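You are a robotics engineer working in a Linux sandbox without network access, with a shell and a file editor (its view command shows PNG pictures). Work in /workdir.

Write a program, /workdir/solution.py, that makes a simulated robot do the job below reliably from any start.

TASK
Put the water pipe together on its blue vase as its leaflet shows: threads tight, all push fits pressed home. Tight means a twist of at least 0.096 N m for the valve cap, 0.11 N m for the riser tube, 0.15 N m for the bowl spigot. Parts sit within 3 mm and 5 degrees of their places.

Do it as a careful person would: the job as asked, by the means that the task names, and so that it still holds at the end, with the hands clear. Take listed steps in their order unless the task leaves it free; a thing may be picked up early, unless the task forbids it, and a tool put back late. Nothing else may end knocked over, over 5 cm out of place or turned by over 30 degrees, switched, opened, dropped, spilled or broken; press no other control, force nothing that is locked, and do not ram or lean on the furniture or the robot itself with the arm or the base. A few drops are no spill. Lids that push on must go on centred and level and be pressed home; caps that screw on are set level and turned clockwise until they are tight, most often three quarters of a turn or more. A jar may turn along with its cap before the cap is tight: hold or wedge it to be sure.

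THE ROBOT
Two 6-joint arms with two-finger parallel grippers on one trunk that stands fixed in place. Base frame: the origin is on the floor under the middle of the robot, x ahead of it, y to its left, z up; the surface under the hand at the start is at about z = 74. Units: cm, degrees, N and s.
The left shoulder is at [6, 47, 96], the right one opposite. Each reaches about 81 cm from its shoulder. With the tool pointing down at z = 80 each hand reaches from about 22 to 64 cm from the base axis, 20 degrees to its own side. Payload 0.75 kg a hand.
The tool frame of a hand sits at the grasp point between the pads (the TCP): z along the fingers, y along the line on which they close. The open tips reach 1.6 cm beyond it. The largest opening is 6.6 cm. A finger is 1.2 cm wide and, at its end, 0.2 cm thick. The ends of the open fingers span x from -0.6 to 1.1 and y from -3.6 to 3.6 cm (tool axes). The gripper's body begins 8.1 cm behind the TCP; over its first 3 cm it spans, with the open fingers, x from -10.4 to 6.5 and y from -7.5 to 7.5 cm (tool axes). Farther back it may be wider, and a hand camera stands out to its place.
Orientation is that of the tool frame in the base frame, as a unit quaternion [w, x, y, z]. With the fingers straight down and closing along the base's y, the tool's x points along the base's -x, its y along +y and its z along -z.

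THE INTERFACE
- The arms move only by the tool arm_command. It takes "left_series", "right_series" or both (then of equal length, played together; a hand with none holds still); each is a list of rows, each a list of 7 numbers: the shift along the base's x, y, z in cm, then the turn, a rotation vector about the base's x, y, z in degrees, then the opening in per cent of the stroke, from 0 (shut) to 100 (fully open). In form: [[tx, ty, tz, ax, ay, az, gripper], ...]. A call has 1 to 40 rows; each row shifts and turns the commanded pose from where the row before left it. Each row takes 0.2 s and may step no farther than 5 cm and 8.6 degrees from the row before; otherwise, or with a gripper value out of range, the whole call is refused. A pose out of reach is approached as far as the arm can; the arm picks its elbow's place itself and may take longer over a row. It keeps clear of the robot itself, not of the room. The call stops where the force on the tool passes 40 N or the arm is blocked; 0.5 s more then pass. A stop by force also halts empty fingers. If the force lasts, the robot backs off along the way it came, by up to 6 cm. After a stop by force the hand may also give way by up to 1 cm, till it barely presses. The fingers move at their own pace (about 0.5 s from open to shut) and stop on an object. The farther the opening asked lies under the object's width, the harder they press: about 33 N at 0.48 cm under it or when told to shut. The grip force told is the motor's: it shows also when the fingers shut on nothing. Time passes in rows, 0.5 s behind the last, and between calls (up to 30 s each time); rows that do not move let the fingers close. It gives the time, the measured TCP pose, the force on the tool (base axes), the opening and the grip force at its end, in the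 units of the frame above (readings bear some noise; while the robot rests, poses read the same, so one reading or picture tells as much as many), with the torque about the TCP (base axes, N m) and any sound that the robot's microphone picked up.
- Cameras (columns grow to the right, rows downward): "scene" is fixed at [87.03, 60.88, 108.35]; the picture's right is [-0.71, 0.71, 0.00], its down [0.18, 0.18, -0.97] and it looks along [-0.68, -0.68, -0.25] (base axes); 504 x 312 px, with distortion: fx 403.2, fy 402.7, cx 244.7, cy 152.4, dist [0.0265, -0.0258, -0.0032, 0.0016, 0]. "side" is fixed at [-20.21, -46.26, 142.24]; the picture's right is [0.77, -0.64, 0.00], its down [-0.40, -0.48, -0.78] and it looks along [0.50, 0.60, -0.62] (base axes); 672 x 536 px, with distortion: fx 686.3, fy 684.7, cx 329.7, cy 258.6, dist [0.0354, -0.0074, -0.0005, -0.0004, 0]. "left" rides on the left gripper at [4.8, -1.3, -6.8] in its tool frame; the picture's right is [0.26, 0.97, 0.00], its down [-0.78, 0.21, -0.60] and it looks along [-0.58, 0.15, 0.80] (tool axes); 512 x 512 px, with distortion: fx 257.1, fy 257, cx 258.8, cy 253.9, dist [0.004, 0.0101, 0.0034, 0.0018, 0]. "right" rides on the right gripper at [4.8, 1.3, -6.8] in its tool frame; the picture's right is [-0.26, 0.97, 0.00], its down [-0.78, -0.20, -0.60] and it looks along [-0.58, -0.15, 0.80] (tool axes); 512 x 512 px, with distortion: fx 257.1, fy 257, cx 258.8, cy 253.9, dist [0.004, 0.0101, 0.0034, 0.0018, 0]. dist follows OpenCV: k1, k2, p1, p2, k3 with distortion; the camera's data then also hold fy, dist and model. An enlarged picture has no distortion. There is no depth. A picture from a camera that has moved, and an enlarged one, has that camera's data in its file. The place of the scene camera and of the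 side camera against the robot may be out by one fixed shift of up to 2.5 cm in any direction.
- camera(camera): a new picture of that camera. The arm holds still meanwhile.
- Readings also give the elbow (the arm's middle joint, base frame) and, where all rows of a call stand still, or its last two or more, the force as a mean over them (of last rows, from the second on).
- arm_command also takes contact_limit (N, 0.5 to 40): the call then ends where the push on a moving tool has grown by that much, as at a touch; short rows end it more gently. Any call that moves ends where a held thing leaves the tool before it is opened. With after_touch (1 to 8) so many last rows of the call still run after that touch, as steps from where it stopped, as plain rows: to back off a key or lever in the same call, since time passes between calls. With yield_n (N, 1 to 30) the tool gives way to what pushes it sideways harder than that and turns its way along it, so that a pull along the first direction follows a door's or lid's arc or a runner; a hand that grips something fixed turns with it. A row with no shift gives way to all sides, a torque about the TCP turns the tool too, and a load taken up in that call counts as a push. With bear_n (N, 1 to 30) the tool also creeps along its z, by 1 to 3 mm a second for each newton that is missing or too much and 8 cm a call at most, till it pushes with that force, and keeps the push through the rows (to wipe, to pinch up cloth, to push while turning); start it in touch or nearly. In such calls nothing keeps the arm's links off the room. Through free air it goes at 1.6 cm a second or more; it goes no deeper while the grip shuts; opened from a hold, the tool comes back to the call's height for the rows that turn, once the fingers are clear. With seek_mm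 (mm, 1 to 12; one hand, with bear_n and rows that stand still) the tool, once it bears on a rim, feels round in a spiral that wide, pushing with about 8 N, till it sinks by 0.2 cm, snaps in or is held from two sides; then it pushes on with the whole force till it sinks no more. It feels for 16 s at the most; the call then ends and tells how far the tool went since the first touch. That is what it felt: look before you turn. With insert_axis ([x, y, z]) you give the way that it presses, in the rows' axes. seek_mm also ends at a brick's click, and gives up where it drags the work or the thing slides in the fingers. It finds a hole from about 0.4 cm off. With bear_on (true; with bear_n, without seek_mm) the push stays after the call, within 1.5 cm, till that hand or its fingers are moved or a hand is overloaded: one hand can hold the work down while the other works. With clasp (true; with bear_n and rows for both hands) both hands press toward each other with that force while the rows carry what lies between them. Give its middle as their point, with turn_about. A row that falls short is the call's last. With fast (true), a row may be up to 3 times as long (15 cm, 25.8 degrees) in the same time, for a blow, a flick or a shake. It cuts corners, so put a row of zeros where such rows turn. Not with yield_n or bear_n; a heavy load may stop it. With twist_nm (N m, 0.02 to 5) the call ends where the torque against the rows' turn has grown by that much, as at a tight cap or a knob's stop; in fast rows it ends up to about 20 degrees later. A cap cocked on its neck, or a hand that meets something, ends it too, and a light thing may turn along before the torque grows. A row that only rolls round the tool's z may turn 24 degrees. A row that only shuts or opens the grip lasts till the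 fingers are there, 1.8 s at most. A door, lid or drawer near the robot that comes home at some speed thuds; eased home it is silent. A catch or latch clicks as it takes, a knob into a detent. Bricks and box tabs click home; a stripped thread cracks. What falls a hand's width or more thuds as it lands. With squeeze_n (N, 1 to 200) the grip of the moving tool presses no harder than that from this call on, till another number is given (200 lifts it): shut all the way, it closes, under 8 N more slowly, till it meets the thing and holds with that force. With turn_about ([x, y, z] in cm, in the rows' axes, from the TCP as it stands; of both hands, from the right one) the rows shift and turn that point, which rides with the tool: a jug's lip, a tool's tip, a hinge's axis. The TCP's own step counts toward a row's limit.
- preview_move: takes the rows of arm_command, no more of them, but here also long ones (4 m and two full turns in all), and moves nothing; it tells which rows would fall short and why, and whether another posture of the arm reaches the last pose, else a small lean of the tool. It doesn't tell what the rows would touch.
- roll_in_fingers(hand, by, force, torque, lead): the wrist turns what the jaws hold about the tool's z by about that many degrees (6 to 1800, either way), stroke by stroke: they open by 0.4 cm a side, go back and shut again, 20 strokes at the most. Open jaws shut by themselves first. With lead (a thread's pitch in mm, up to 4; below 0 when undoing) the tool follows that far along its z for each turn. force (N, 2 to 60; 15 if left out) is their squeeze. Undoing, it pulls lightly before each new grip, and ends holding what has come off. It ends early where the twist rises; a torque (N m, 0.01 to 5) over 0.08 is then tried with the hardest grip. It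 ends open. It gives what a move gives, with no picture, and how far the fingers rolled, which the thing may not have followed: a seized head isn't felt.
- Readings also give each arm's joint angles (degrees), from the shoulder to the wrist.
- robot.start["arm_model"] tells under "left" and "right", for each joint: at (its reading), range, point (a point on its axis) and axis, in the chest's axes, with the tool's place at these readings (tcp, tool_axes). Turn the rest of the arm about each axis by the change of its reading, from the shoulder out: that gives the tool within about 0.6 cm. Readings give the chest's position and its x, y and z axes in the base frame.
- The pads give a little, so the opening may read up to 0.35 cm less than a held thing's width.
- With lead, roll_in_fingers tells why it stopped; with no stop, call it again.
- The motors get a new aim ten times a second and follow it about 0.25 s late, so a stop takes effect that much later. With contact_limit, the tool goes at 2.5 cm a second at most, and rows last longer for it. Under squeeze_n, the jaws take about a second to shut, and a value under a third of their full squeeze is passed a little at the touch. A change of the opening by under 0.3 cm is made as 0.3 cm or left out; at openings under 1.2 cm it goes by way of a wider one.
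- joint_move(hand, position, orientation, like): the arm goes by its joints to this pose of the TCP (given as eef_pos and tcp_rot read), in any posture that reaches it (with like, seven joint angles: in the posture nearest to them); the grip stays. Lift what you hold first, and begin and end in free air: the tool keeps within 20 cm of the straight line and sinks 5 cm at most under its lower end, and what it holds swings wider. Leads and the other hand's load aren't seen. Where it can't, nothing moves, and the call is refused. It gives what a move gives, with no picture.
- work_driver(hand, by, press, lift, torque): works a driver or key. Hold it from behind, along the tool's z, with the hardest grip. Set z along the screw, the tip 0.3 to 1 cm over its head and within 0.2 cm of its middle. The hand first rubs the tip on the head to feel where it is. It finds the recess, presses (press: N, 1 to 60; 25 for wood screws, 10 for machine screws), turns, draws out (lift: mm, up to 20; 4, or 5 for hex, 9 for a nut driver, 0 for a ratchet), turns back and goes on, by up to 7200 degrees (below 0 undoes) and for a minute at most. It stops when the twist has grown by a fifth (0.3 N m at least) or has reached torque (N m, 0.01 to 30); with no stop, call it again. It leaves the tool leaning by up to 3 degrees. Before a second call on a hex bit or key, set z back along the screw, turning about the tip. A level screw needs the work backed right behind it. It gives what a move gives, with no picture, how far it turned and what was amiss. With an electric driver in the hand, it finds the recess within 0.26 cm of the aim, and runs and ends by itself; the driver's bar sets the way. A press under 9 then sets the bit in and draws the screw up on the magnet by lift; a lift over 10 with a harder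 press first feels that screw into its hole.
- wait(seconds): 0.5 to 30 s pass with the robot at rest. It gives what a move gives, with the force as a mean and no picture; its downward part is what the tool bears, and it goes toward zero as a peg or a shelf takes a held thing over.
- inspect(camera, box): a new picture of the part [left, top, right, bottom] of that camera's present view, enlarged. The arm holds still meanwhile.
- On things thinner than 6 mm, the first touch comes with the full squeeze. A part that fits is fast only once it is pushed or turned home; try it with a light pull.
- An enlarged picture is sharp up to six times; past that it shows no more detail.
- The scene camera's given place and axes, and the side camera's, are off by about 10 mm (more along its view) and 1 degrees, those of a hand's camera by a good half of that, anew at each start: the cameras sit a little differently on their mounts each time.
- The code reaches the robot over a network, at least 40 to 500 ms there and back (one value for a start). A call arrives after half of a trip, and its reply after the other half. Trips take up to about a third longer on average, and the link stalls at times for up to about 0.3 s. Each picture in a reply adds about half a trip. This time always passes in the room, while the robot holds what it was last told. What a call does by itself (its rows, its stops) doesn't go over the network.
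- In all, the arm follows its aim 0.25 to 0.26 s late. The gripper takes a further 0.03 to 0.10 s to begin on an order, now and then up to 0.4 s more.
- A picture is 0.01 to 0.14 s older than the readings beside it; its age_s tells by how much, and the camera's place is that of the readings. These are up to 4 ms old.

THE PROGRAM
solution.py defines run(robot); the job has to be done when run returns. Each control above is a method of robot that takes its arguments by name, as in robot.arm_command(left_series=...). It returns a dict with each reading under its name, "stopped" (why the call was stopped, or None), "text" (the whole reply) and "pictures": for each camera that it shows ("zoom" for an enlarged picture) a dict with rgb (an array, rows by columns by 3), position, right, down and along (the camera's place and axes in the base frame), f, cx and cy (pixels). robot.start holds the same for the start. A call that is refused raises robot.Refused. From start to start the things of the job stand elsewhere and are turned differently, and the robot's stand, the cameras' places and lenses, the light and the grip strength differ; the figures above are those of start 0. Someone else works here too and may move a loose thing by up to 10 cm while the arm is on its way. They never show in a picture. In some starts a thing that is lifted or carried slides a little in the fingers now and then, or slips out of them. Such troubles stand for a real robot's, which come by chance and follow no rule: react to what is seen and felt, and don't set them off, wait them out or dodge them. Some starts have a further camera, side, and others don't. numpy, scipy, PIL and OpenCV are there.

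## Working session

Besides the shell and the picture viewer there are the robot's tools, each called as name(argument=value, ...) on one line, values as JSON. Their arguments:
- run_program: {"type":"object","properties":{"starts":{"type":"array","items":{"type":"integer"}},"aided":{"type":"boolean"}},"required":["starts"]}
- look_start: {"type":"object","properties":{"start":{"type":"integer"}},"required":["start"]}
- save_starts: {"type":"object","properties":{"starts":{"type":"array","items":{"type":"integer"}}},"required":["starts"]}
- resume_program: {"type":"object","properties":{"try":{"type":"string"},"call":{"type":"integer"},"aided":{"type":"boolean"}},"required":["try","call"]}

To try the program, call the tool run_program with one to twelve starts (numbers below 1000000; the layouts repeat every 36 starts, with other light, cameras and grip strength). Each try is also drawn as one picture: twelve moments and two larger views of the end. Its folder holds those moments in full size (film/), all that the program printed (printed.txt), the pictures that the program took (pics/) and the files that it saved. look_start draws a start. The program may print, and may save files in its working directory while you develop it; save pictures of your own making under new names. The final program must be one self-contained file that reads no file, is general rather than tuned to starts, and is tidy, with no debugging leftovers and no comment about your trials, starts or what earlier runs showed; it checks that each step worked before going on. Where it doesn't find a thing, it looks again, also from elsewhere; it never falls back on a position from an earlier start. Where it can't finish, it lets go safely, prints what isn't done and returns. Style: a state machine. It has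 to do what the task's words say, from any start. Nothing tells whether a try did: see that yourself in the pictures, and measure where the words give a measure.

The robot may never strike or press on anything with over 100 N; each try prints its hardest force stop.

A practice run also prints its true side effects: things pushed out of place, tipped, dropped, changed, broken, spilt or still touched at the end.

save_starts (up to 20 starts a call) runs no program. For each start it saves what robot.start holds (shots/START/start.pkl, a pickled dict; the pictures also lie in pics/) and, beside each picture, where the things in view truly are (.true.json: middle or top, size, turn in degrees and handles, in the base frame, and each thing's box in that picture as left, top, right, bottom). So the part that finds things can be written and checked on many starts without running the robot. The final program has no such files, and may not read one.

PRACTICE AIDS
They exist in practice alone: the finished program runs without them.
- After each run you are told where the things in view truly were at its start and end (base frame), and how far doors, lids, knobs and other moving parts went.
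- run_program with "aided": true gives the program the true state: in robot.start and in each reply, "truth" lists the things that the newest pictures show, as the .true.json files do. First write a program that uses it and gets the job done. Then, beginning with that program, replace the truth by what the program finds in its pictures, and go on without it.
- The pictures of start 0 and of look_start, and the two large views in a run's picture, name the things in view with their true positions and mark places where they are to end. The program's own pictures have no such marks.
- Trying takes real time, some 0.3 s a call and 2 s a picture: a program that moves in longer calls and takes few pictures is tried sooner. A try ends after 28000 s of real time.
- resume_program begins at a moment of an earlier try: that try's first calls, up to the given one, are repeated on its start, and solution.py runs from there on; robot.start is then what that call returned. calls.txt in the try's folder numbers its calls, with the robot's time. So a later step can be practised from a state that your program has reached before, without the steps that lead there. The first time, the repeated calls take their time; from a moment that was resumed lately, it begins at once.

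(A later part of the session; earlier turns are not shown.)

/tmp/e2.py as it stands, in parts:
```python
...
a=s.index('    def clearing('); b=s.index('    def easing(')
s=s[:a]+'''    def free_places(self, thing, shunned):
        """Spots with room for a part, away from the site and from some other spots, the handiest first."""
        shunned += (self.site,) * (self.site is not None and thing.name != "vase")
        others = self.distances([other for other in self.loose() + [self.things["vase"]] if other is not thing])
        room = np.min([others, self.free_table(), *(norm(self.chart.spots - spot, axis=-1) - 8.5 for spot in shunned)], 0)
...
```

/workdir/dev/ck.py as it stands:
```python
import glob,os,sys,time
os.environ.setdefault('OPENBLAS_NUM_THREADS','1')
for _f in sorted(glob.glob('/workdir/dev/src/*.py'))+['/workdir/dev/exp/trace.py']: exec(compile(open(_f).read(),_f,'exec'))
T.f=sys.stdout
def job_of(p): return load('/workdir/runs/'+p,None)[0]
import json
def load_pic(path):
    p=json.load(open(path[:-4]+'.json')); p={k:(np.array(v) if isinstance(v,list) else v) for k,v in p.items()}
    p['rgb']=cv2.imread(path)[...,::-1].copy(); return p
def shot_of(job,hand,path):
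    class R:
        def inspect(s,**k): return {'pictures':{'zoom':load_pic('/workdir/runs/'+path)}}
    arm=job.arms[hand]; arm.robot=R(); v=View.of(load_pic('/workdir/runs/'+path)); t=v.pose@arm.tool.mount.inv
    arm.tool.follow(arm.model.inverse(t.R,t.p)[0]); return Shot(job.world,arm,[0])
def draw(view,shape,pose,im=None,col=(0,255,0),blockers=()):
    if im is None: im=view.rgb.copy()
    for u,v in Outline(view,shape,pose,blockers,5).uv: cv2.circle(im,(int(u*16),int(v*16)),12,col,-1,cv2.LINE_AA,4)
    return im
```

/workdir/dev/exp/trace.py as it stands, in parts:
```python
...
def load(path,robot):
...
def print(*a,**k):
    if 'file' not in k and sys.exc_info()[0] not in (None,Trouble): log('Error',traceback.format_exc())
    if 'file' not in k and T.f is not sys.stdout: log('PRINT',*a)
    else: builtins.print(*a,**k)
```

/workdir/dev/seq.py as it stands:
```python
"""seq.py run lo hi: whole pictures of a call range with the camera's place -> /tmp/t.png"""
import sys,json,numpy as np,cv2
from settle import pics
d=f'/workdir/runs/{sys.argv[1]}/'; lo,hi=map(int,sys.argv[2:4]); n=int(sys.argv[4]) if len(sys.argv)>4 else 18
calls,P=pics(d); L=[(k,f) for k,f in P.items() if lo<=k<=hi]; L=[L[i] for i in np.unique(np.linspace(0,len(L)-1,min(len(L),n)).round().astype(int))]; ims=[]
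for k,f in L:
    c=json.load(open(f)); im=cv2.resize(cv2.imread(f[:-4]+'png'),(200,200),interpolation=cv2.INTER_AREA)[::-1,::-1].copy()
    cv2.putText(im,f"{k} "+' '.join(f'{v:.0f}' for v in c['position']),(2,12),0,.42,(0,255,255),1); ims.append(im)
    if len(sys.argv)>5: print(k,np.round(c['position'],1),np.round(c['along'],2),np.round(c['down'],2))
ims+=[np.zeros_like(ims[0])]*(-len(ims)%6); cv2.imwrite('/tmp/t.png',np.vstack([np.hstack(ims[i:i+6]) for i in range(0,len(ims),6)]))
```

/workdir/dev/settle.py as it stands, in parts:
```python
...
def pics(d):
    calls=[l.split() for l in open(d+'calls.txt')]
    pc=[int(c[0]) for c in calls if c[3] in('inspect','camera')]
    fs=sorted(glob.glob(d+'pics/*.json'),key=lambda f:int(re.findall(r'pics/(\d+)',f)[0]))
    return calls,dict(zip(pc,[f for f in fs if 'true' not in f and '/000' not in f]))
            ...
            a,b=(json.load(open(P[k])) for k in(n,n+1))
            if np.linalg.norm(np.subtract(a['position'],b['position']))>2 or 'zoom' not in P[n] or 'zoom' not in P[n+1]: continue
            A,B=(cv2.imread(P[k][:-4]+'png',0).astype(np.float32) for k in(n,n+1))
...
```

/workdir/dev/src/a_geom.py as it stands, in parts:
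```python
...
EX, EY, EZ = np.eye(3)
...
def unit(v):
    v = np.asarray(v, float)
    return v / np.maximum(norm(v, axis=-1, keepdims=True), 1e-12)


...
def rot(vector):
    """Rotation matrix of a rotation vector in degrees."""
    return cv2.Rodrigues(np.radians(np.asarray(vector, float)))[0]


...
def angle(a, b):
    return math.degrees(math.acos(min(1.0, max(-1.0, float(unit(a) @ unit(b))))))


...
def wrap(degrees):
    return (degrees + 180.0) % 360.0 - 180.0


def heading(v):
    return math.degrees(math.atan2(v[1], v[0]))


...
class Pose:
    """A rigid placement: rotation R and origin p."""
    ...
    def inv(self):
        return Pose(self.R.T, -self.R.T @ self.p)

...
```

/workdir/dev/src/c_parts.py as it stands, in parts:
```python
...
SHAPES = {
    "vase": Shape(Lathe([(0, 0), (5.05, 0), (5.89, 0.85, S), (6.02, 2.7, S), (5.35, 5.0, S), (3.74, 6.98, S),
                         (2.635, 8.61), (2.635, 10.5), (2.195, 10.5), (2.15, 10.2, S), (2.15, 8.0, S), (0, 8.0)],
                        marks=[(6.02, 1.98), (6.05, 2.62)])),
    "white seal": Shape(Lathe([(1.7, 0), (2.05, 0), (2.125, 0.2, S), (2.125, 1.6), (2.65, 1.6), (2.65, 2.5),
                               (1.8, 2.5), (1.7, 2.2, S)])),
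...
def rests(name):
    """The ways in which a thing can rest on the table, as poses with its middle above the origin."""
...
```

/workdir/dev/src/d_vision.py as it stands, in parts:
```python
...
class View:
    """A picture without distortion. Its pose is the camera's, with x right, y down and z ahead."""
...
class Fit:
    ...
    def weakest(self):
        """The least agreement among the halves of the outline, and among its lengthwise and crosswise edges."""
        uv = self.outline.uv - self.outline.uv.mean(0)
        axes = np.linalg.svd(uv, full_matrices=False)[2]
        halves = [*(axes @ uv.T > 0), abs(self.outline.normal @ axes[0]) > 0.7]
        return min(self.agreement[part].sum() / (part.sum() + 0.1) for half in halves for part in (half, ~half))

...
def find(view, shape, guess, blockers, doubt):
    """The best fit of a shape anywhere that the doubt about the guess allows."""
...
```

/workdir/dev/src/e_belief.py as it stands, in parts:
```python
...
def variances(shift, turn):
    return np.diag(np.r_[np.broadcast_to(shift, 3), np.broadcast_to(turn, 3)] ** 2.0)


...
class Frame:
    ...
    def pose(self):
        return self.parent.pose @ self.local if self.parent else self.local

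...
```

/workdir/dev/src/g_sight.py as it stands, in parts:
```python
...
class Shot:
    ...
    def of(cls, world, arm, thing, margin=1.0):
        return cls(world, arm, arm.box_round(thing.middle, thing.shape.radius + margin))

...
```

View /tmp/t.png

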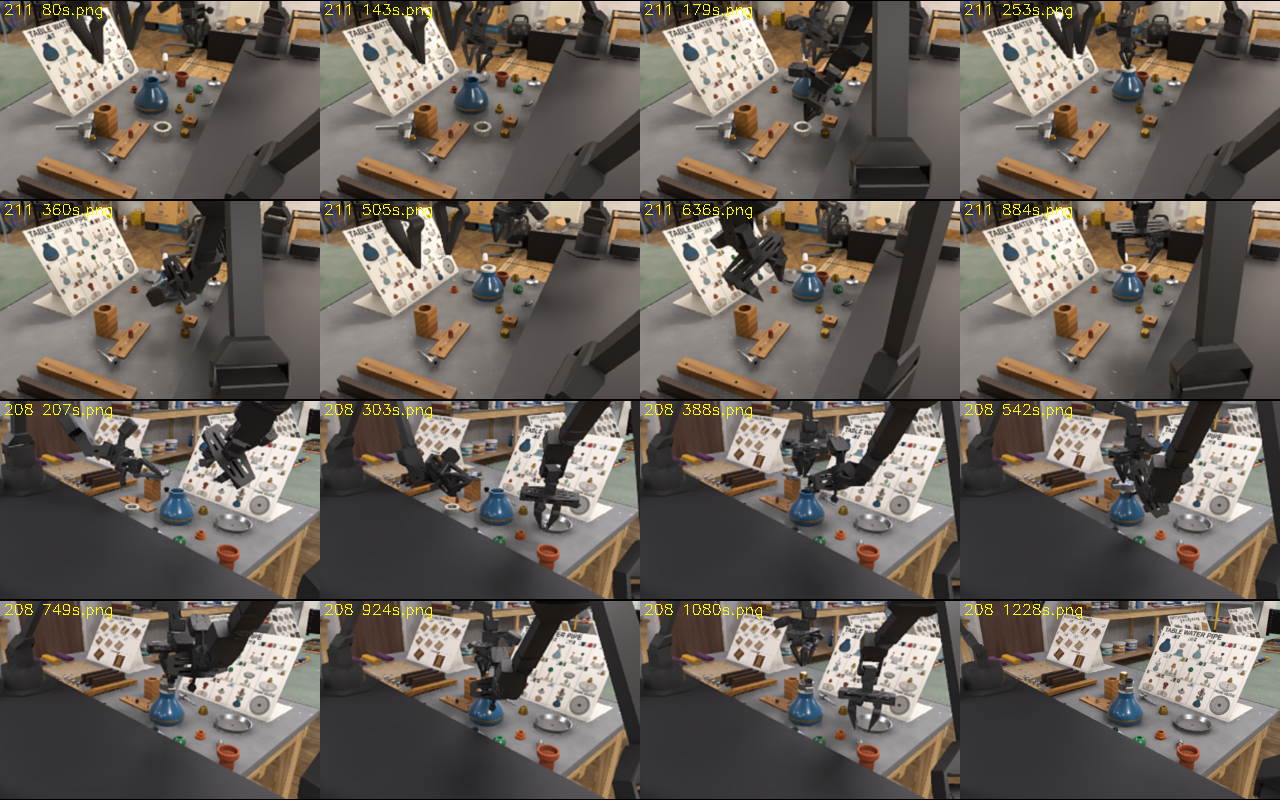

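```bash
cd /workdir/dev; python3 seq.py 046_start211 165 246 30; cp /tmp/t.png /tmp/t1.png; sed -n 165,246p ../runs/046_start211/calls.txt | awk '{printf "%s:%d%s ",$1,$2,substr($4,1,1)}'
```

```text
165:274i 166:275i 167:301a 168:301i 169:302i 170:308a 171:309i 172:311a 173:313a 174:314a 175:316a 176:316i 177:337a 178:349a 179:350a 180:350i 181:360a 182:360i 183:363a 184:363i 185:365a 186:367a 187:368a 188:369a 189:371a 190:371i 191:384a 192:385a 193:385i 194:390a 195:390i 196:392i 197:395a 198:399a 199:399i 200:400i 201:404a 202:406a 203:407a 204:409a 205:409i 206:410i 207:414a 208:415a 209:417a 210:417i 211:420a 212:420i 213:424a 214:424i 215:427a 216:427i 217:431a 218:431i 219:434a 220:435i 221:438a 222:438i 223:444a 224:449a 225:449i 226:451i 227:454a 228:457a 229:464a 230:464i 231:469a 232:469i 233:478a 234:478i 235:488a 236:489i 237:498a 238:505a 239:505i 240:505i 241:505i 242:505i 243:507i 244:507i 245:508i 246:513a 
```

View /tmp/t1.png

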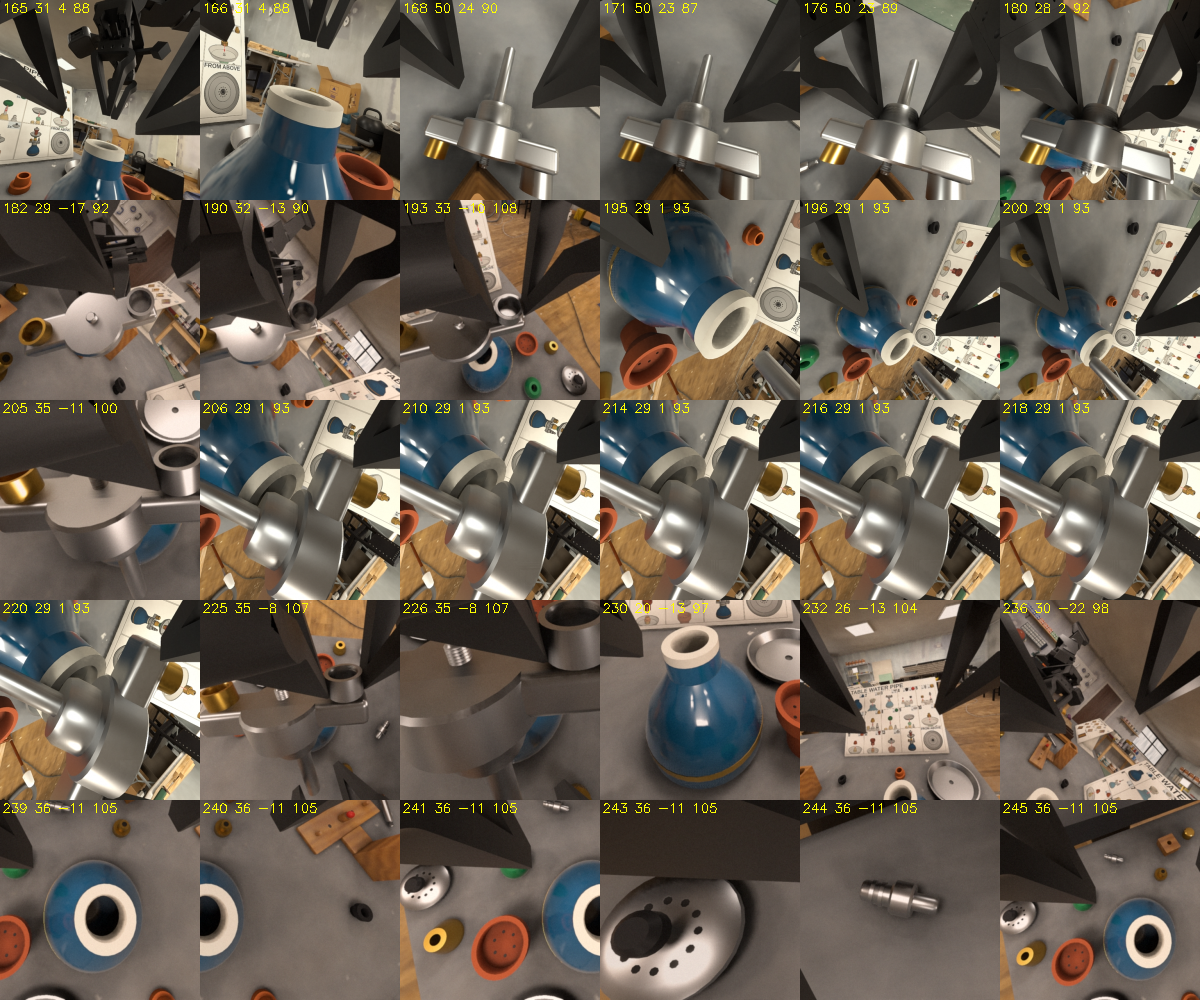

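```bash
cd /workdir/dev; cat > big.py <<'EOF'
"""big.py run calls...: pictures at 400 px -> /tmp/t.png"""
import sys,json,numpy as np,cv2
from settle import pics
calls,P=pics(f'/workdir/runs/{sys.argv[1]}/'); ims=[]
for k in map(int,sys.argv[2:]):
    f=P[k]; c=json.load(open(f)); im=cv2.resize(cv2.imread(f[:-4]+'png'),(400,400),interpolation=cv2.INTER_AREA)[::-1,::-1].copy()
    cv2.putText(im,f"{k}",(2,14),0,.5,(0,255,255),1); ims.append(im); print(k,np.round(c['position'],1),np.round(c['along'],2),np.round(c['down'],2),round(c['f']))
ims+=[np.zeros_like(ims[0])]*(-len(ims)%3); cv2.imwrite('/tmp/t.png',np.vstack([np.hstack(ims[i:i+3]) for i in range(0,len(ims),3)]))
EOF
python3 big.py 046_start211 190 193 196 199 200 205; sed -n '/    def check(self, shot/,$p' src/g_sight.py | head -40; grep -n "def jostle" -A16 src/e_belief.py
```

```text
190 [ 31.8 -13.2  90.2] [0.2  0.97 0.12] [-0.73  0.07  0.68] 260
193 [ 33.1 -10.2 107.6] [ 0.49 -0.3  -0.82] [ 0.69 -0.43  0.58] 276
196 [29.   1.1 92.8] [ 0.67 -0.28 -0.69] [-0.03  0.91 -0.4 ] 260
199 [29.   1.2 92.9] [ 0.67 -0.28 -0.69] [-0.03  0.92 -0.4 ] 499
200 [29.1  1.2 92.9] [ 0.67 -0.28 -0.69] [-0.03  0.92 -0.4 ] 260
205 [ 34.9 -11.1  99.5] [ 0.29 -0.21 -0.93] [ 0.81 -0.46  0.35] 470
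    def check(self, shot, thing, mover=None, least=0.36):
        """Looks for a thing where it should be: the fit if it is there, None if it is out of sight, else False.

        The mover is the frame that takes the blame if the thing shows clearly better a little way off.
        """
        fit = shot.match(thing, thing.shape)
        if fit.share < (0.15 if fit.score > 0.65 else 0.3) and fit.outline.length < 10:
            return None
        if mover and fit.score < 0.62:
            moved = shot.match(thing, thing.shape, variances(0.5, 6.0))
            if moved.score > max(fit.score + 0.12, 0.5) and moved.share > max(0.8 * fit.share, 0.3):
                fit = moved
                mover.jostle()
        if 0.36 <= fit.score < least:
            return None
        patchy = thing.name in LONG and not thing.parent and fit.weakest() < 0.4 * fit.score
        seen = fit.score >= least and not patchy and shot.tint(fit, thing.name) >= 0.25
        if seen and not shot.absorb(thing, fit):
            if mover and fit.score > 0.55:
                mover.jostle()
            seen = shot.absorb(thing, fit)
        if not seen:
            return False if fit.share > 0.6 or fit.outline.length > 10 and fit.score < 0.25 else None
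        sight = unit(shot.camera.pose.p - thing.middle)
        if all(angle(sight, other) > 15 for other in thing.sightings):
            thing.sightings.append(sight)
            thing.trust += fit.score - 0.3
        return fit

    def review(self, shot):
        """Checks the known things in a picture, and forgets those that are missed more often than seen."""
        for thing in sorted(self.known(), key=lambda thing: -thing.shape.radius):
            if thing.name in PAINT and shot.shows(thing.middle):
                seen = thing.trust > SURE and self.check(shot, thing)
                if seen is False and not thing.parent and self.check(Shot.of(self, shot.arm, thing), thing) is False:
                    thing.trust = min(thing.trust - 0.25, SURE)

    def missing(self, name):
        """Whether a thing is to be looked for; the block is like a bit of the rack, which has to be found first."""
        return self.things[name].trust <= SURE and (name != "block" or self.things["rack"].known)
101:    def jostle(self, share=1.0):
102-        """Allows for a shift of the thing: on the table or in its seat, or sliding and pivoting between fingers."""
103-        if isinstance(self.parent, Tool):
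104-            self.loosen_about(PINCH, share ** 2 * variances([0.25, 0.08, 0.25], [7, 8, 4]))
105-        elif self.name == "vase":
106-            self.loosen(share ** 2 * variances([0.4, 0.4, 0.01], [0.05, 0.05, 5.0]))
107-        else:
108-            self.loosen(share ** 2 * variances(0.4, 5.0))
109-
110-    def loosen_about(self, point, doubt):
111-        lever = np.eye(6)
112-        lever[:3, 3:] = np.radians(cross(np.eye(3), self.local @ self.pivot - point)).T
113-        self.loosen(lever @ doubt @ lever.T)
114-
115-
116-class Tool:
117-    """The frame of an arm's fingers as it truly lies, from the motors' angles and the errors learnt so far.
```

View /tmp/t.png

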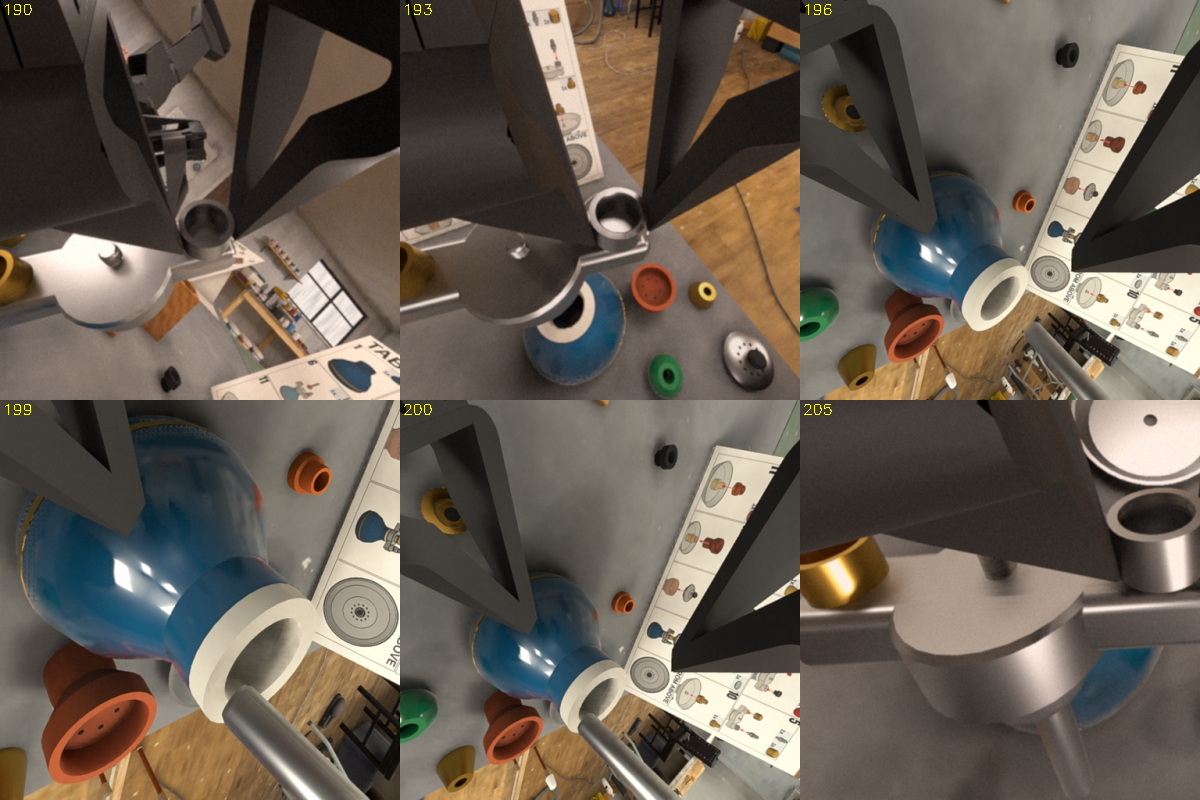

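```bash
cd /workdir/dev
python3 seq.py 046_start208 440 564 18 v; sed -n 440,564p ../runs/046_start208/calls.txt | awk '{printf "%s:%d%s ",$1,$2,substr($4,1,1)}' | cut -c1-1500
```

```text
451 [44.7 11.8 96.6] [-0.59  0.19 -0.78] [-0.75  0.23  0.62]
482 [44.7 12.1 96.4] [-0.6   0.2  -0.78] [-0.74  0.22  0.63]
505 [42.4  9.1 96.5] [-0.32  0.53 -0.79] [-0.36  0.7   0.62]
509 [27.4 -2.8 86. ] [0.66 0.69 0.3 ] [ 0.02 -0.42  0.91]
510 [27.3 -2.8 86. ] [0.66 0.69 0.3 ] [ 0.02 -0.42  0.91]
512 [35.7  0.  91. ] [0.4  0.89 0.21] [ 0.2  -0.3   0.93]
515 [ 36.5 -14.7  88. ] [-0.34  0.03 -0.94] [-0.91 -0.26  0.33]
516 [ 36.5 -14.7  88. ] [-0.34  0.03 -0.94] [-0.91 -0.26  0.33]
518 [ 37.3 -14.9  84.6] [-0.35  0.03 -0.94] [-0.91 -0.24  0.33]
525 [ 33.8 -13.2  87.2] [ 0.51  0.1  -0.85] [0.83 0.19 0.52]
527 [ 33.6 -13.4  84.2] [ 0.51  0.09 -0.86] [0.84 0.17 0.52]
533 [ 37.5 -17.6  85.7] [-0.12  0.59 -0.8 ] [-0.15  0.78  0.6 ]
536 [ 37.3 -17.6  84. ] [-0.14  0.59 -0.8 ] [-0.14  0.79  0.6 ]
543 [35.6 -9.3 86.1] [ 0.12 -0.56 -0.82] [ 0.16 -0.81  0.57]
544 [35.6 -9.3 86.1] [ 0.12 -0.56 -0.82] [ 0.16 -0.81  0.57]
547 [36.5 -9.  84. ] [ 0.11 -0.58 -0.81] [ 0.2  -0.79  0.59]
555 [ 31.4 -17.2  84.4] [ 0.62  0.41 -0.67] [0.61 0.29 0.74]
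557 [ 31.8 -16.4  83.1] [ 0.61  0.42 -0.67] [0.61 0.29 0.74]
440:924a 441:926a 442:928a 443:929a 444:930a 445:932a 446:933a 447:934a 448:936a 449:937a 450:939a 451:939i 452:949a 453:951a 454:952a 455:954a 456:956a 457:958a 458:959a 459:961a 460:962a 461:963a 462:965a 463:966a 464:967a 465:969a 466:970a 467:972a 468:973a 469:974a 470:976a 471:977a 472:978a 473:980a 474:981a 475:982a 476:984a 477:985a 478:987a 479:988a 480:989a 481:990a 482:991i 483:1001a 484:1002a 485:1004a 486:1005a 487:1007a 488:1008a 489:1010a 490:1011a 491:1013a 492:1014a 493:1015a 494:1016a 495:1018a 496:1018i 497:1022a 498:1023a 499:1025a 500:1026a 501:1027a 502:1029a 503:1030a 504:1031a 505:1032i 506:1035a 507:1036a 508:1039a 509:1039i 510:1040i 511:1047a 512:1047i 513:1048i 514:1059a 515:1059i 516:1060i 517:1063a 518:1063i 519:1065a 520:1066a 521:1068a 522:1070a 523:1080a 524:1080i 525:1081i 526:1083a 527:1084i 528:1086a 529:1088a 530:1089a 531:1092a 532:1118a 533:1119i 534:1119i 535:1122a 536:1122i 537:1124a 538:1126a 539:1127a 540:1128a 541:1131a 542:1159a 543:1160i 544:1160i 545:1163a 546:1164a 547:1165i 548:1167a 549:1169a 550:1170a 551:1171a 552:1174a 553:1199a 554:1200i 555:1200i 556:1202a 557:1203i 558:1205a 559:1206a 560:1208a 561:1210a 562:1212a 563:1221a 564:1227a 
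```

View /tmp/t.png

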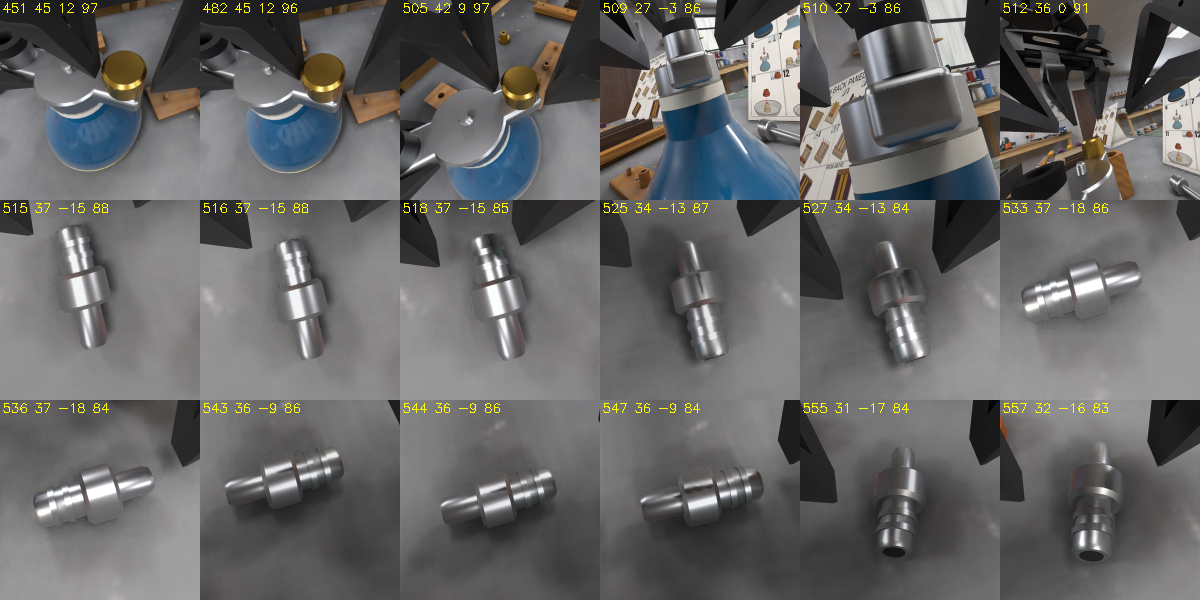

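```bash
cd /workdir/dev; sed -n '/^class Shot/,/def match/p' src/g_sight.py | head -50; sed -n '/    def match/,/def tint/p' src/g_sight.py | head -60; sed -n '/    def reconsider/,/^    def [a-z_]*(self, shot, \|^$/p' src/g_sight.py | head -30; grep -n "^def \|^class \|    def " src/d_vision.py; grep -n "def sunk" -A8 src/*.py; grep -n "def resting" -A14 src/*.py; grep -n "hose spigot" src/b_shapes.py src/c_parts.py src/g_sight.py src/d_vision.py
```

```text
class Shot:
    """A picture from a hand's camera, to be used before that arm moves on."""

    def __init__(self, world, arm, box=None):
        self.world, self.arm, self.camera = world, arm, arm.tool.camera
        self.view = arm.picture(box)

    @classmethod
    def of(cls, world, arm, thing, margin=1.0):
        return cls(world, arm, arm.box_round(thing.middle, thing.shape.radius + margin))

    def blockers(self, *unless):
        inward = self.camera.pose.inv
        return [(shape, inward @ pose) for shape, pose in self.world.solids() if shape not in unless]

    def shows(self, point):
        point = self.camera.pose.inv @ point
        return point[2] > 1 and self.view.holds(self.view.project(point))

    def slopes(self, frame, shape):
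        point = frame.pose @ shape.middle
        return twice(self.camera.pose.R.T) @ (frame.slopes(point) - self.camera.slopes(point))

    def match(self, frame, shape, slack=variances([0.06, 0.06, 0.15], 1.0)):
    def match(self, frame, shape, slack=variances([0.06, 0.06, 0.15], 1.0)):
        slopes = self.slopes(frame, shape)
        doubt = 2 * slopes @ self.world.belief.doubt @ slopes.T + slack
        return find(self.view, shape, self.camera.pose.inv @ frame.pose, self.blockers(shape), doubt)

    def tint(self, fit, name):
    def reconsider(self, arm, thing, fit):
        """Takes a loose thing to lie in some other way if that suits a close picture clearly better."""
        trust, thing.trust = thing.trust, fit.score - 0.2
        self.identify(arm, thing.name, thing.pose, True)
        thing.trust = trust

5:class View:
11:    def __init__(self, rgb, f, cx, cy, pose):
17:    def of(cls, picture):
28:    def shrunk(self, factor):
36:    def project(self, points):
39:    def ray(self, uv):
43:    def holds(self, uv, margin=2):
47:    def tone(self):
51:    def prevailing(self):
61:    def colour(self):
72:    def grain(self):
79:    def crisp(self):
96:    def response(self):
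107:def pooled(image, factor):
112:def sample(image, uv):
117:class Outline:
120:    def __init__(self, view, shape, pose, blockers=(), spacing=3.0):
135:def hidden(points, blockers):
144:def in_line(shape, pose, other, where):
152:def slide(view, outline, reach):
164:def search(view, shape, pose, reach, blockers=(), keep=1):
180:def edges_near(view, outline, reach, most=5):
198:class Fit:
201:    def __init__(self, view, shape, guess, blockers, doubt, begin=None):
212:    def improve(self, width, guess, prior):
236:    def weakest(self):
243:    def misfit(self, pose):
250:def find(view, shape, guess, blockers, doubt):
src/g_sight.py:21:def sunk(name, pose):
src/g_sight.py-22-    """How far a thing with this pose would reach down into the table."""
src/g_sight.py-23-    return TABLE - (pose @ SHAPES[name].corners)[:, 2].min()
src/g_sight.py-24-
src/g_sight.py-25-
src/g_sight.py-26-class Shot:
src/g_sight.py-27-    """A picture from a hand's camera, to be used before that arm moves on."""
src/g_sight.py-28-
src/g_sight.py-29-    def __init__(self, world, arm, box=None):
src/g_sight.py:11:def resting(name, pose):
src/g_sight.py-12-    """The pose nearest to this one in which a thing rests firmly on the table."""
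src/g_sight.py-13-    middle, firm = pose @ SHAPES[name].middle, rests(name)[name in ("hub", "hose spigot"):]
src/g_sight.py-14-    rest = min(firm, key=lambda rest: abs(angle(rest.axis, EZ) - angle(pose.axis, EZ)))
src/g_sight.py-15-    pose = pose.turned(swing(pose.axis, rot(EZ * (heading(pose.axis) - heading(rest.axis))) @ rest.axis), middle)
src/g_sight.py-16-    if name == "hub":
src/g_sight.py-17-        pose = pose.turned(swing(pose.R[:, 0], pose.R[:, 0] * [1, 1, 0]), middle)
src/g_sight.py-18-    return pose.shifted(EZ * (rest @ SHAPES[name].middle - middle))
src/g_sight.py-19-
src/g_sight.py-20-
src/g_sight.py-21-def sunk(name, pose):
src/g_sight.py-22-    """How far a thing with this pose would reach down into the table."""
src/g_sight.py-23-    return TABLE - (pose @ SHAPES[name].corners)[:, 2].min()
src/g_sight.py-24-
src/g_sight.py-25-
src/c_parts.py:27:    "hose spigot": Shape(Lathe([(0, 0), (0.39, 0), (0.49, 0.23, S), (0.49, 1.3), (0.8, 1.3), (0.94, 1.44), (0.94, 2.36),
src/c_parts.py:66:    "steel": ((-60, 300), (0.0, 0.14), (0.0, 4.0), ["dish", "hub", "lid", "riser", "hose spigot"]),
src/g_sight.py:6:LONG = ("hub", "riser", "hose spigot")
src/g_sight.py:13:    middle, firm = pose @ SHAPES[name].middle, rests(name)[name in ("hub", "hose spigot"):]
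```

```bash
cd /workdir/dev; sed -n '198,273p' src/d_vision.py; sed -n '/    def identify/,/    def scan/p' src/g_sight.py | head -70; sed -n '/    def admit/,/^$/p' src/g_sight.py; sed -n '/    def absorb/,/^$/p' src/g_sight.py; sed -n 27,29p src/c_parts.py; grep -n "def rests" -A22 src/*.py | cut -d- -f3-
```

```text
class Fit:
    """A shape drawn onto the edges of a view, starting from a guess whose covariance is doubt (cm, degrees)."""

    def __init__(self, view, shape, guess, blockers, doubt, begin=None):
        self.view, self.shape, self.pose, self.blockers = view, shape, begin or guess, blockers
        self.score, self.share, self.root, self.rest = 0.0, 0.0, np.zeros((6, 6)), np.zeros(6)
        prior = np.linalg.inv(doubt)
        size = view.f / max((guess @ shape.middle)[2], 3.0) * min(shape.radius, 2.5)
        self.fine = max(1.0, size / 110)
        for width in (size / 18, size / 40, size / 80, 0):
            if not self.improve(max(width, self.fine), guess, prior):
                self.score = self.share = 0.0
                break

    def improve(self, width, guess, prior):
        outline = self.outline = Outline(self.view, self.shape, self.pose, self.blockers, max(3.0, 1.5 * width))
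        if len(outline.uv) < 8:
            return False
        offset, clear = edges_near(self.view, outline, int(2.5 * width) + 1)
        X, n = outline.points, outline.normal
        pull = np.c_[n, -(n * X[:, :2]).sum(1) / X[:, 2]] * self.view.f / X[:, 2:]
        J = np.c_[pull, np.radians(cross(X - self.pose @ self.shape.middle, pull))]
        strayed = difference(self.pose, guess, self.shape.middle)
        change = np.zeros(6)
        for scale in np.linspace(width, max(0.6 * width, self.fine), 6):
            votes = clear * np.exp(-0.5 * (((J @ change)[:, None] - offset) / scale) ** 2) + 1e-9
            aim = (votes ** 2 * offset).sum(1) / (votes ** 2).sum(1)
            weight = outline.weight * votes.max(1) * min(1.0, 40.0 / len(X)) / (0.7 * scale) ** 2
            H, g = J.T @ (J * weight[:, None]), J.T @ (weight * aim)
            change = np.linalg.solve(H + prior, g - prior @ strayed)
        self.pose = nudged(self.pose, change, self.shape.middle)
        self.agreement = votes.max(1)
        self.score = float((self.agreement * outline.weight).sum() / (outline.weight.sum() + 2.0))
        self.share = outline.share
        self.root = np.linalg.cholesky(H + 1e-6 * np.eye(6)).T
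        self.rest = np.linalg.solve(self.root.T, g - H @ change)
        return True

    def weakest(self):
        """The least agreement among the halves of the outline, and among its lengthwise and crosswise edges."""
        uv = self.outline.uv - self.outline.uv.mean(0)
        axes = np.linalg.svd(uv, full_matrices=False)[2]
        halves = [*(axes @ uv.T > 0), abs(self.outline.normal @ axes[0]) > 0.7]
        return min(self.agreement[part].sum() / (part.sum() + 0.1) for half in halves for part in (half, ~half))

    def misfit(self, pose):
        """Six numbers, in standard deviations, that tell how badly another pose suits the same edges."""
        if self.shape.round:
            pose = spun_like(pose, self.pose)
        return self.root @ difference(pose, self.pose, self.shape.middle) - self.rest


def find(view, shape, guess, blockers, doubt):
    """The best fit of a shape anywhere that the doubt about the guess allows."""
    blockers = [blocker for blocker in blockers if in_line(shape, guess, *blocker)]
    if shape.round:
        spin = np.outer(*[np.r_[0, 0, 0, guess.axis]] * 2)
        doubt = (np.eye(6) - spin) @ doubt @ (np.eye(6) - spin) + 9 * spin
    middle = guess @ shape.middle
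    sight, swung = unit(middle), doubt[:3, 3:] @ np.linalg.inv(doubt[3:, 3:])
    loose = np.sqrt(np.diag(doubt[:3, :3] - 0.97 * swung @ doubt[3:, :3]).max())
    unlike = math.hypot(math.sqrt(sight @ doubt[:3, :3] @ sight) / norm(middle), math.radians(np.diag(doubt)[3:].max() ** 0.5))
    count = int((unlike * max(shape.radius, 2.5) / 0.09) ** 2)
    random, fits = np.random.default_rng(0), []
    for scale in (1.5, 0.4, 0.15, 0.05) if count > 40 else (1.5,):
        changes = random.multivariate_normal(np.zeros(6), scale * doubt, min(count, 24 if scale > 1 else 12))
        along = changes[:, 3:] @ swung.T
        changes[:, :3] = along + np.outer((changes[:, :3] - along) @ sight, sight)
        around = guess if scale > 0.3 else fits[0].pose
        starts = sorted((found for change in [np.zeros(6), *changes] for found in search(
            view, shape, nudged(around, change, shape.middle), 3 * loose * min(scale, 1) ** 0.5, blockers, 2)), key=first)
        fits += [Fit(view, shape, guess, blockers, doubt, pose) for score, pose in starts[-3:] if score >= starts[-1][0] - 0.1]
        fits.sort(key=lambda fit: -fit.score)
        if fits[0].score > 0.62:
            break
    return fits[0]
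    def identify(self, arm, name, pose, fallen):
        """Takes a close picture of what may be a missing thing, and weighs it against the others of its colour."""
        spot = pose @ SHAPES[name].middle
        shot = Shot(self, arm, arm.box_round(spot, SHAPES[name].radius + 1.2))
        camera = shot.camera.pose
        uv, fits = shot.view.project(camera.inv @ spot), []
        doubt = twice(camera.R.T) @ variances([0.5, 0.5, 0.9], 5.0) @ twice(camera.R)
        for rival in PAINTS[PAINT[name]][3]:
            shape = SHAPES[rival]
            if not self.missing(rival) and norm(self.things[rival].middle - spot) > shape.radius:
                continue
            guesses = shot.guesses(rival, uv, 1.0 + abs(shape.radius - SHAPES[name].radius), fallen or shape.radius < 2.5)
            for score, _, guess in guesses[:2]:
                for spin in (0, 180) if rival == "hub" else (0,):
                    if score > max(0.26, guesses[0][0] - 0.08):
                        fit = find(shot.view, shape, camera.inv @ guess @ Pose(rot(EZ * spin)), shot.blockers(shape), doubt)
                        if shot.convinces(fit, rival):
                            odd = guess.axis[2] < 0.7 and rival not in LONG and not fallen
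                            fits.append(((fit.score - 0.25 - 0.08 * odd) * fit.outline.length ** 0.4, rival, fit))
        if fits:
            _, name, fit = max(fits, key=first)
            if fit.score > 0.44 and fit.score - 0.3 > self.things[name].trust:
                self.admit(shot, self.things[name], fit)

    def reconsider(self, arm, thing, fit):
        """Takes a loose thing to lie in some other way if that suits a close picture clearly better."""
        trust, thing.trust = thing.trust, fit.score - 0.2
        self.identify(arm, thing.name, thing.pose, True)
        thing.trust = trust

    def admit(self, shot, thing, fit):
        pose = shot.camera.pose @ fit.pose
        if thing.name == "ball" or thing.name == "bead" and pose.axis[2] < 0:
            pose = pose.turned(swing(pose.axis, EZ if thing.name == "ball" else -pose.axis), pose @ thing.pivot)
        thing.put(spun_like(pose, thing.pose) if thing.shape.round else pose, variances(4.0, 12.0))
        thing.trust, thing.sightings = fit.score - 0.3, [unit(shot.camera.pose.p - thing.middle)]
        shot.absorb(thing, fit)
        if thing.trust > SURE:
            self.settle(thing, 8.0)
        else:
            thing.loosen(variances(0.4, 4.0))
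        self.chart.wipe(thing.middle, thing.shape.radius + 0.6 * thing.shape.height)

    def seek_leaflet(self, arm):
        length, pose = Shot(self, arm).sheet()
        leaflet = self.things["leaflet"]
        if (length - 25) / 70 > leaflet.trust:
            leaflet.put(pose, variances(1.0, 2.0))
            leaflet.trust = (length - 25) / 70
    def admit(self, shot, thing, fit):
        pose = shot.camera.pose @ fit.pose
        if thing.name == "ball" or thing.name == "bead" and pose.axis[2] < 0:
            pose = pose.turned(swing(pose.axis, EZ if thing.name == "ball" else -pose.axis), pose @ thing.pivot)
        thing.put(spun_like(pose, thing.pose) if thing.shape.round else pose, variances(4.0, 12.0))
        thing.trust, thing.sightings = fit.score - 0.3, [unit(shot.camera.pose.p - thing.middle)]
        shot.absorb(thing, fit)
        if thing.trust > SURE:
            self.settle(thing, 8.0)
        else:
            thing.loosen(variances(0.4, 4.0))
        self.chart.wipe(thing.middle, thing.shape.radius + 0.6 * thing.shape.height)

    def absorb(self, frame, fit, limit=35.0):
        """Corrects the belief by a fit, unless the two are too much at odds."""
        middle = fit.pose @ fit.shape.middle
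        flaw = variances(0.015, 200 if fit.shape is SHAPES["ball"] else min(1.0, 2.0 / fit.shape.radius))
        squashed = any(arm.held is frame and "seal" in frame.name for arm in self.world.arms)
        flaw[:3, :3] += np.outer(middle, middle) * ((0.04 if squashed else 0.012) / min(fit.shape.radius, 4.0)) ** 2
        for coarseness in (30.0, 1.0):
            slopes = fit.root @ self.slopes(frame, fit.shape)
            miss = -fit.misfit(self.camera.pose.inv @ frame.pose)
            noise = coarseness * (1 + (0.52 / fit.score) ** 7) * (np.eye(6) + fit.root @ flaw @ fit.root.T)
            if coarseness > 1:
                fit.surprise = self.world.belief.surprise(slopes, miss, noise / 15)
                if fit.surprise > limit:
                    return False
            self.world.belief.learn(slopes, miss, noise)
        return True

    "hose spigot": Shape(Lathe([(0, 0), (0.39, 0), (0.49, 0.23, S), (0.49, 1.3), (0.8, 1.3), (0.94, 1.44), (0.94, 2.36),
                                (0.8, 2.5), (0.66, 2.5), (0.66, 3.81, S), (0.48, 4.1), (0, 4.1)],
                               marks=[(0.685, z) for z in (2.89, 3.09, 3.39, 3.59)])),
src/c_parts.py:78:def rests(name):
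    """The ways in which a thing can rest on the table, as poses with its middle above the origin."""
    shape = SHAPES[name]
    points = shape.surface(0.1 if shape.radius < 5 else 0.25)[0]
    leans = [np.eye(3)]
    if name == "hub":
        leans += [rot(EY * 90) @ rot(EZ * spin) for spin in (90, 73, 107)] + [rot(EY * 180)]
        leans += [rot(EY * 138) @ rot(EZ * 90)]
    elif name not in FIXTURES + ("ball", "vase"):
        corners = np.vstack([shape.solids[0].profile, shape.solids[0].profile * [-1, 1]])
        hull, weight = ConvexHull(corners), np.array([0, points[:, 2].mean()])
        for (a, b), (nr, nz, _) in zip(corners[hull.simplices], hull.equations):
            if nr > -1e-6 and nz > -0.99 and norm(b - a) > 0.6 and -0.3 < unit(b - a) @ (weight - a) < norm(b - a) + 0.3:
                leans.append(swing([nr, 0, nz], -EZ))
    return [Pose(R, [*-(R @ shape.middle)[:2], TABLE - (points @ R[2]).min()]) for R in leans]


@functools.lru_cache(40)
def fingers(width):
    """The fingers at this opening, in the tool's frame: their wedge-shaped ends, and their roots."""
    tip = [(x, y, TIP) for x in (-0.16, 0.82) for y in (0, 0.155)]
    waist = [(-1.85, 0.46, -3.07), (-1.95, 2.22, -3.07), (1.74, 0.51, -3.07), (1.74, 2.24, -3.07)]
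    root = [(x, y, z) for x, z in [(-1.9, -2.9), (1.75, -2.9), (2.4, -3.9), (2.7, -4.7), (-2.7, -5.3), (2.1, -7.3),
```

```bash
cd /workdir/dev; cat > q_tmp.py <<'EOF'
from ck import *
from settle import pics
P=builtins.print
calls,PP=pics('/workdir/runs/046_start208/'); sh=SHAPES['hose spigot']
P([ (round(angle(r.axis,EZ),1), round((r@sh.middle)[2],2)) for r in rests('hose spigot')])
ims=[]
for k in (515,516,518,524,525,527,533,536,543,547,555,557):
    v=View.of(load_pic(PP[k][:-4]+'png')); v.cast=np.ones(3,np.float32); out=[]
    mid=v.pose.p+ (74.9-v.pose.p[2])/v.pose.R[2]@np.zeros(3) if 0 else None
    d=v.pose.R@unit(np.array([(v.size[0]/2-v.cx)/v.f,(v.size[1]/2-v.cy)/v.f,1])); mid=v.pose.p+d*(74.9-v.pose.p[2])/d[2]
    for h in range(0,360,20):
        R=rot(EZ*h)@rot(EY*90); g=v.pose.inv@Pose(R,mid-R@sh.middle)
        f=find(v,sh,g,[],variances(0.7,6.0)); p=v.pose@f.pose
        out.append((round(f.score,2),round(heading(p.axis)),round(angle(p.axis,EZ)),(p@sh.middle).round(2).tolist(),round(f.weakest(),2),f))
    out.sort(key=lambda x:-x[0]); a=out[0]; b=next(o for o in out if abs(wrap(o[1]-a[1]))>120)
    P(k,a[:5],'| flipped',b[:5])
EOF
python3 q_tmp.py
```

```text
[(0.0, np.float64(76.05)), (90.0, np.float64(74.94)), (180.0, np.float64(76.05)), (100.9, np.float64(74.97))]Traceback (most recent call last):
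  File "/workdir/dev/q_tmp.py", line 10, in <module>
    d=v.pose.R@unit(np.array([(v.size[0]/2-v.cx)/v.f,(v.size[1]/2-v.cy)/v.f,1])); mid=v.pose.p+d*(74.9-v.pose.p[2])/d[2]
                                           ^^^^
AttributeError: 'View' object has no attribute 'cx'
```

```bash
cd /workdir/dev; sed -i 's/d=v.pose.R@unit(np.array(\[(v.size\[0\]\/2-v.cx)\/v.f,(v.size\[1\]\/2-v.cy)\/v.f,1\]))/d=v.pose.R@unit(v.ray(v.size\/2))/' q_tmp.py; python3 q_tmp.py
```

```text
[(0.0, np.float64(76.05)), (90.0, np.float64(74.94)), (180.0, np.float64(76.05)), (100.9, np.float64(74.97))]
515 (0.54, -152, 90, [37.04, -13.44, 74.43], np.float64(0.44)) | flipped (0.33, 28, 90, [37.31, -13.3, 74.41], np.float64(0.23))
516 (0.54, -152, 90, [37.04, -13.44, 74.44], np.float64(0.44)) | flipped (0.33, 28, 89, [37.31, -13.29, 74.4], np.float64(0.23))
518 (0.56, -152, 90, [37.09, -13.51, 74.4], np.float64(0.51)) | flipped (0.36, 28, 90, [37.35, -13.36, 74.39], np.float64(0.22))
524 (0.51, -153, 91, [36.32, -12.78, 74.36], np.float64(0.4)) | flipped (0.32, 27, 90, [36.59, -12.64, 74.36], np.float64(0.26))
525 (0.5, -153, 91, [36.33, -12.78, 74.36], np.float64(0.39)) | flipped (0.31, 28, 89, [36.59, -12.64, 74.34], np.float64(0.24))
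527 (0.53, -153, 91, [36.27, -12.78, 74.34], np.float64(0.42)) | flipped (0.35, 28, 90, [36.52, -12.64, 74.37], np.float64(0.3))
533 (0.59, -153, 91, [36.26, -13.48, 74.36], np.float64(0.49)) | flipped (0.37, 27, 89, [36.53, -13.33, 74.34], np.float64(0.23))
536 (0.59, -153, 91, [36.22, -13.53, 74.36], np.float64(0.48)) | flipped (0.39, 27, 89, [36.5, -13.39, 74.37], np.float64(0.27))
543 (0.56, -153, 90, [37.11, -12.82, 74.37], np.float64(0.49)) | flipped (0.35, 27, 90, [37.37, -12.68, 74.39], np.float64(0.26))
547 (0.59, -153, 90, [37.11, -12.82, 74.31], np.float64(0.5)) | flipped (0.34, 27, 90, [37.37, -12.67, 74.34], np.float64(0.23))
555 (0.51, -153, 91, [36.31, -12.77, 74.37], np.float64(0.46)) | flipped (0.29, 25, 98, [36.03, -13.17, 75.18], np.float64(0.23))
557 (0.54, -153, 91, [36.25, -12.76, 74.35], np.float64(0.49)) | flipped (0.3, 24, 98, [35.97, -13.13, 75.16], np.float64(0.24))
```

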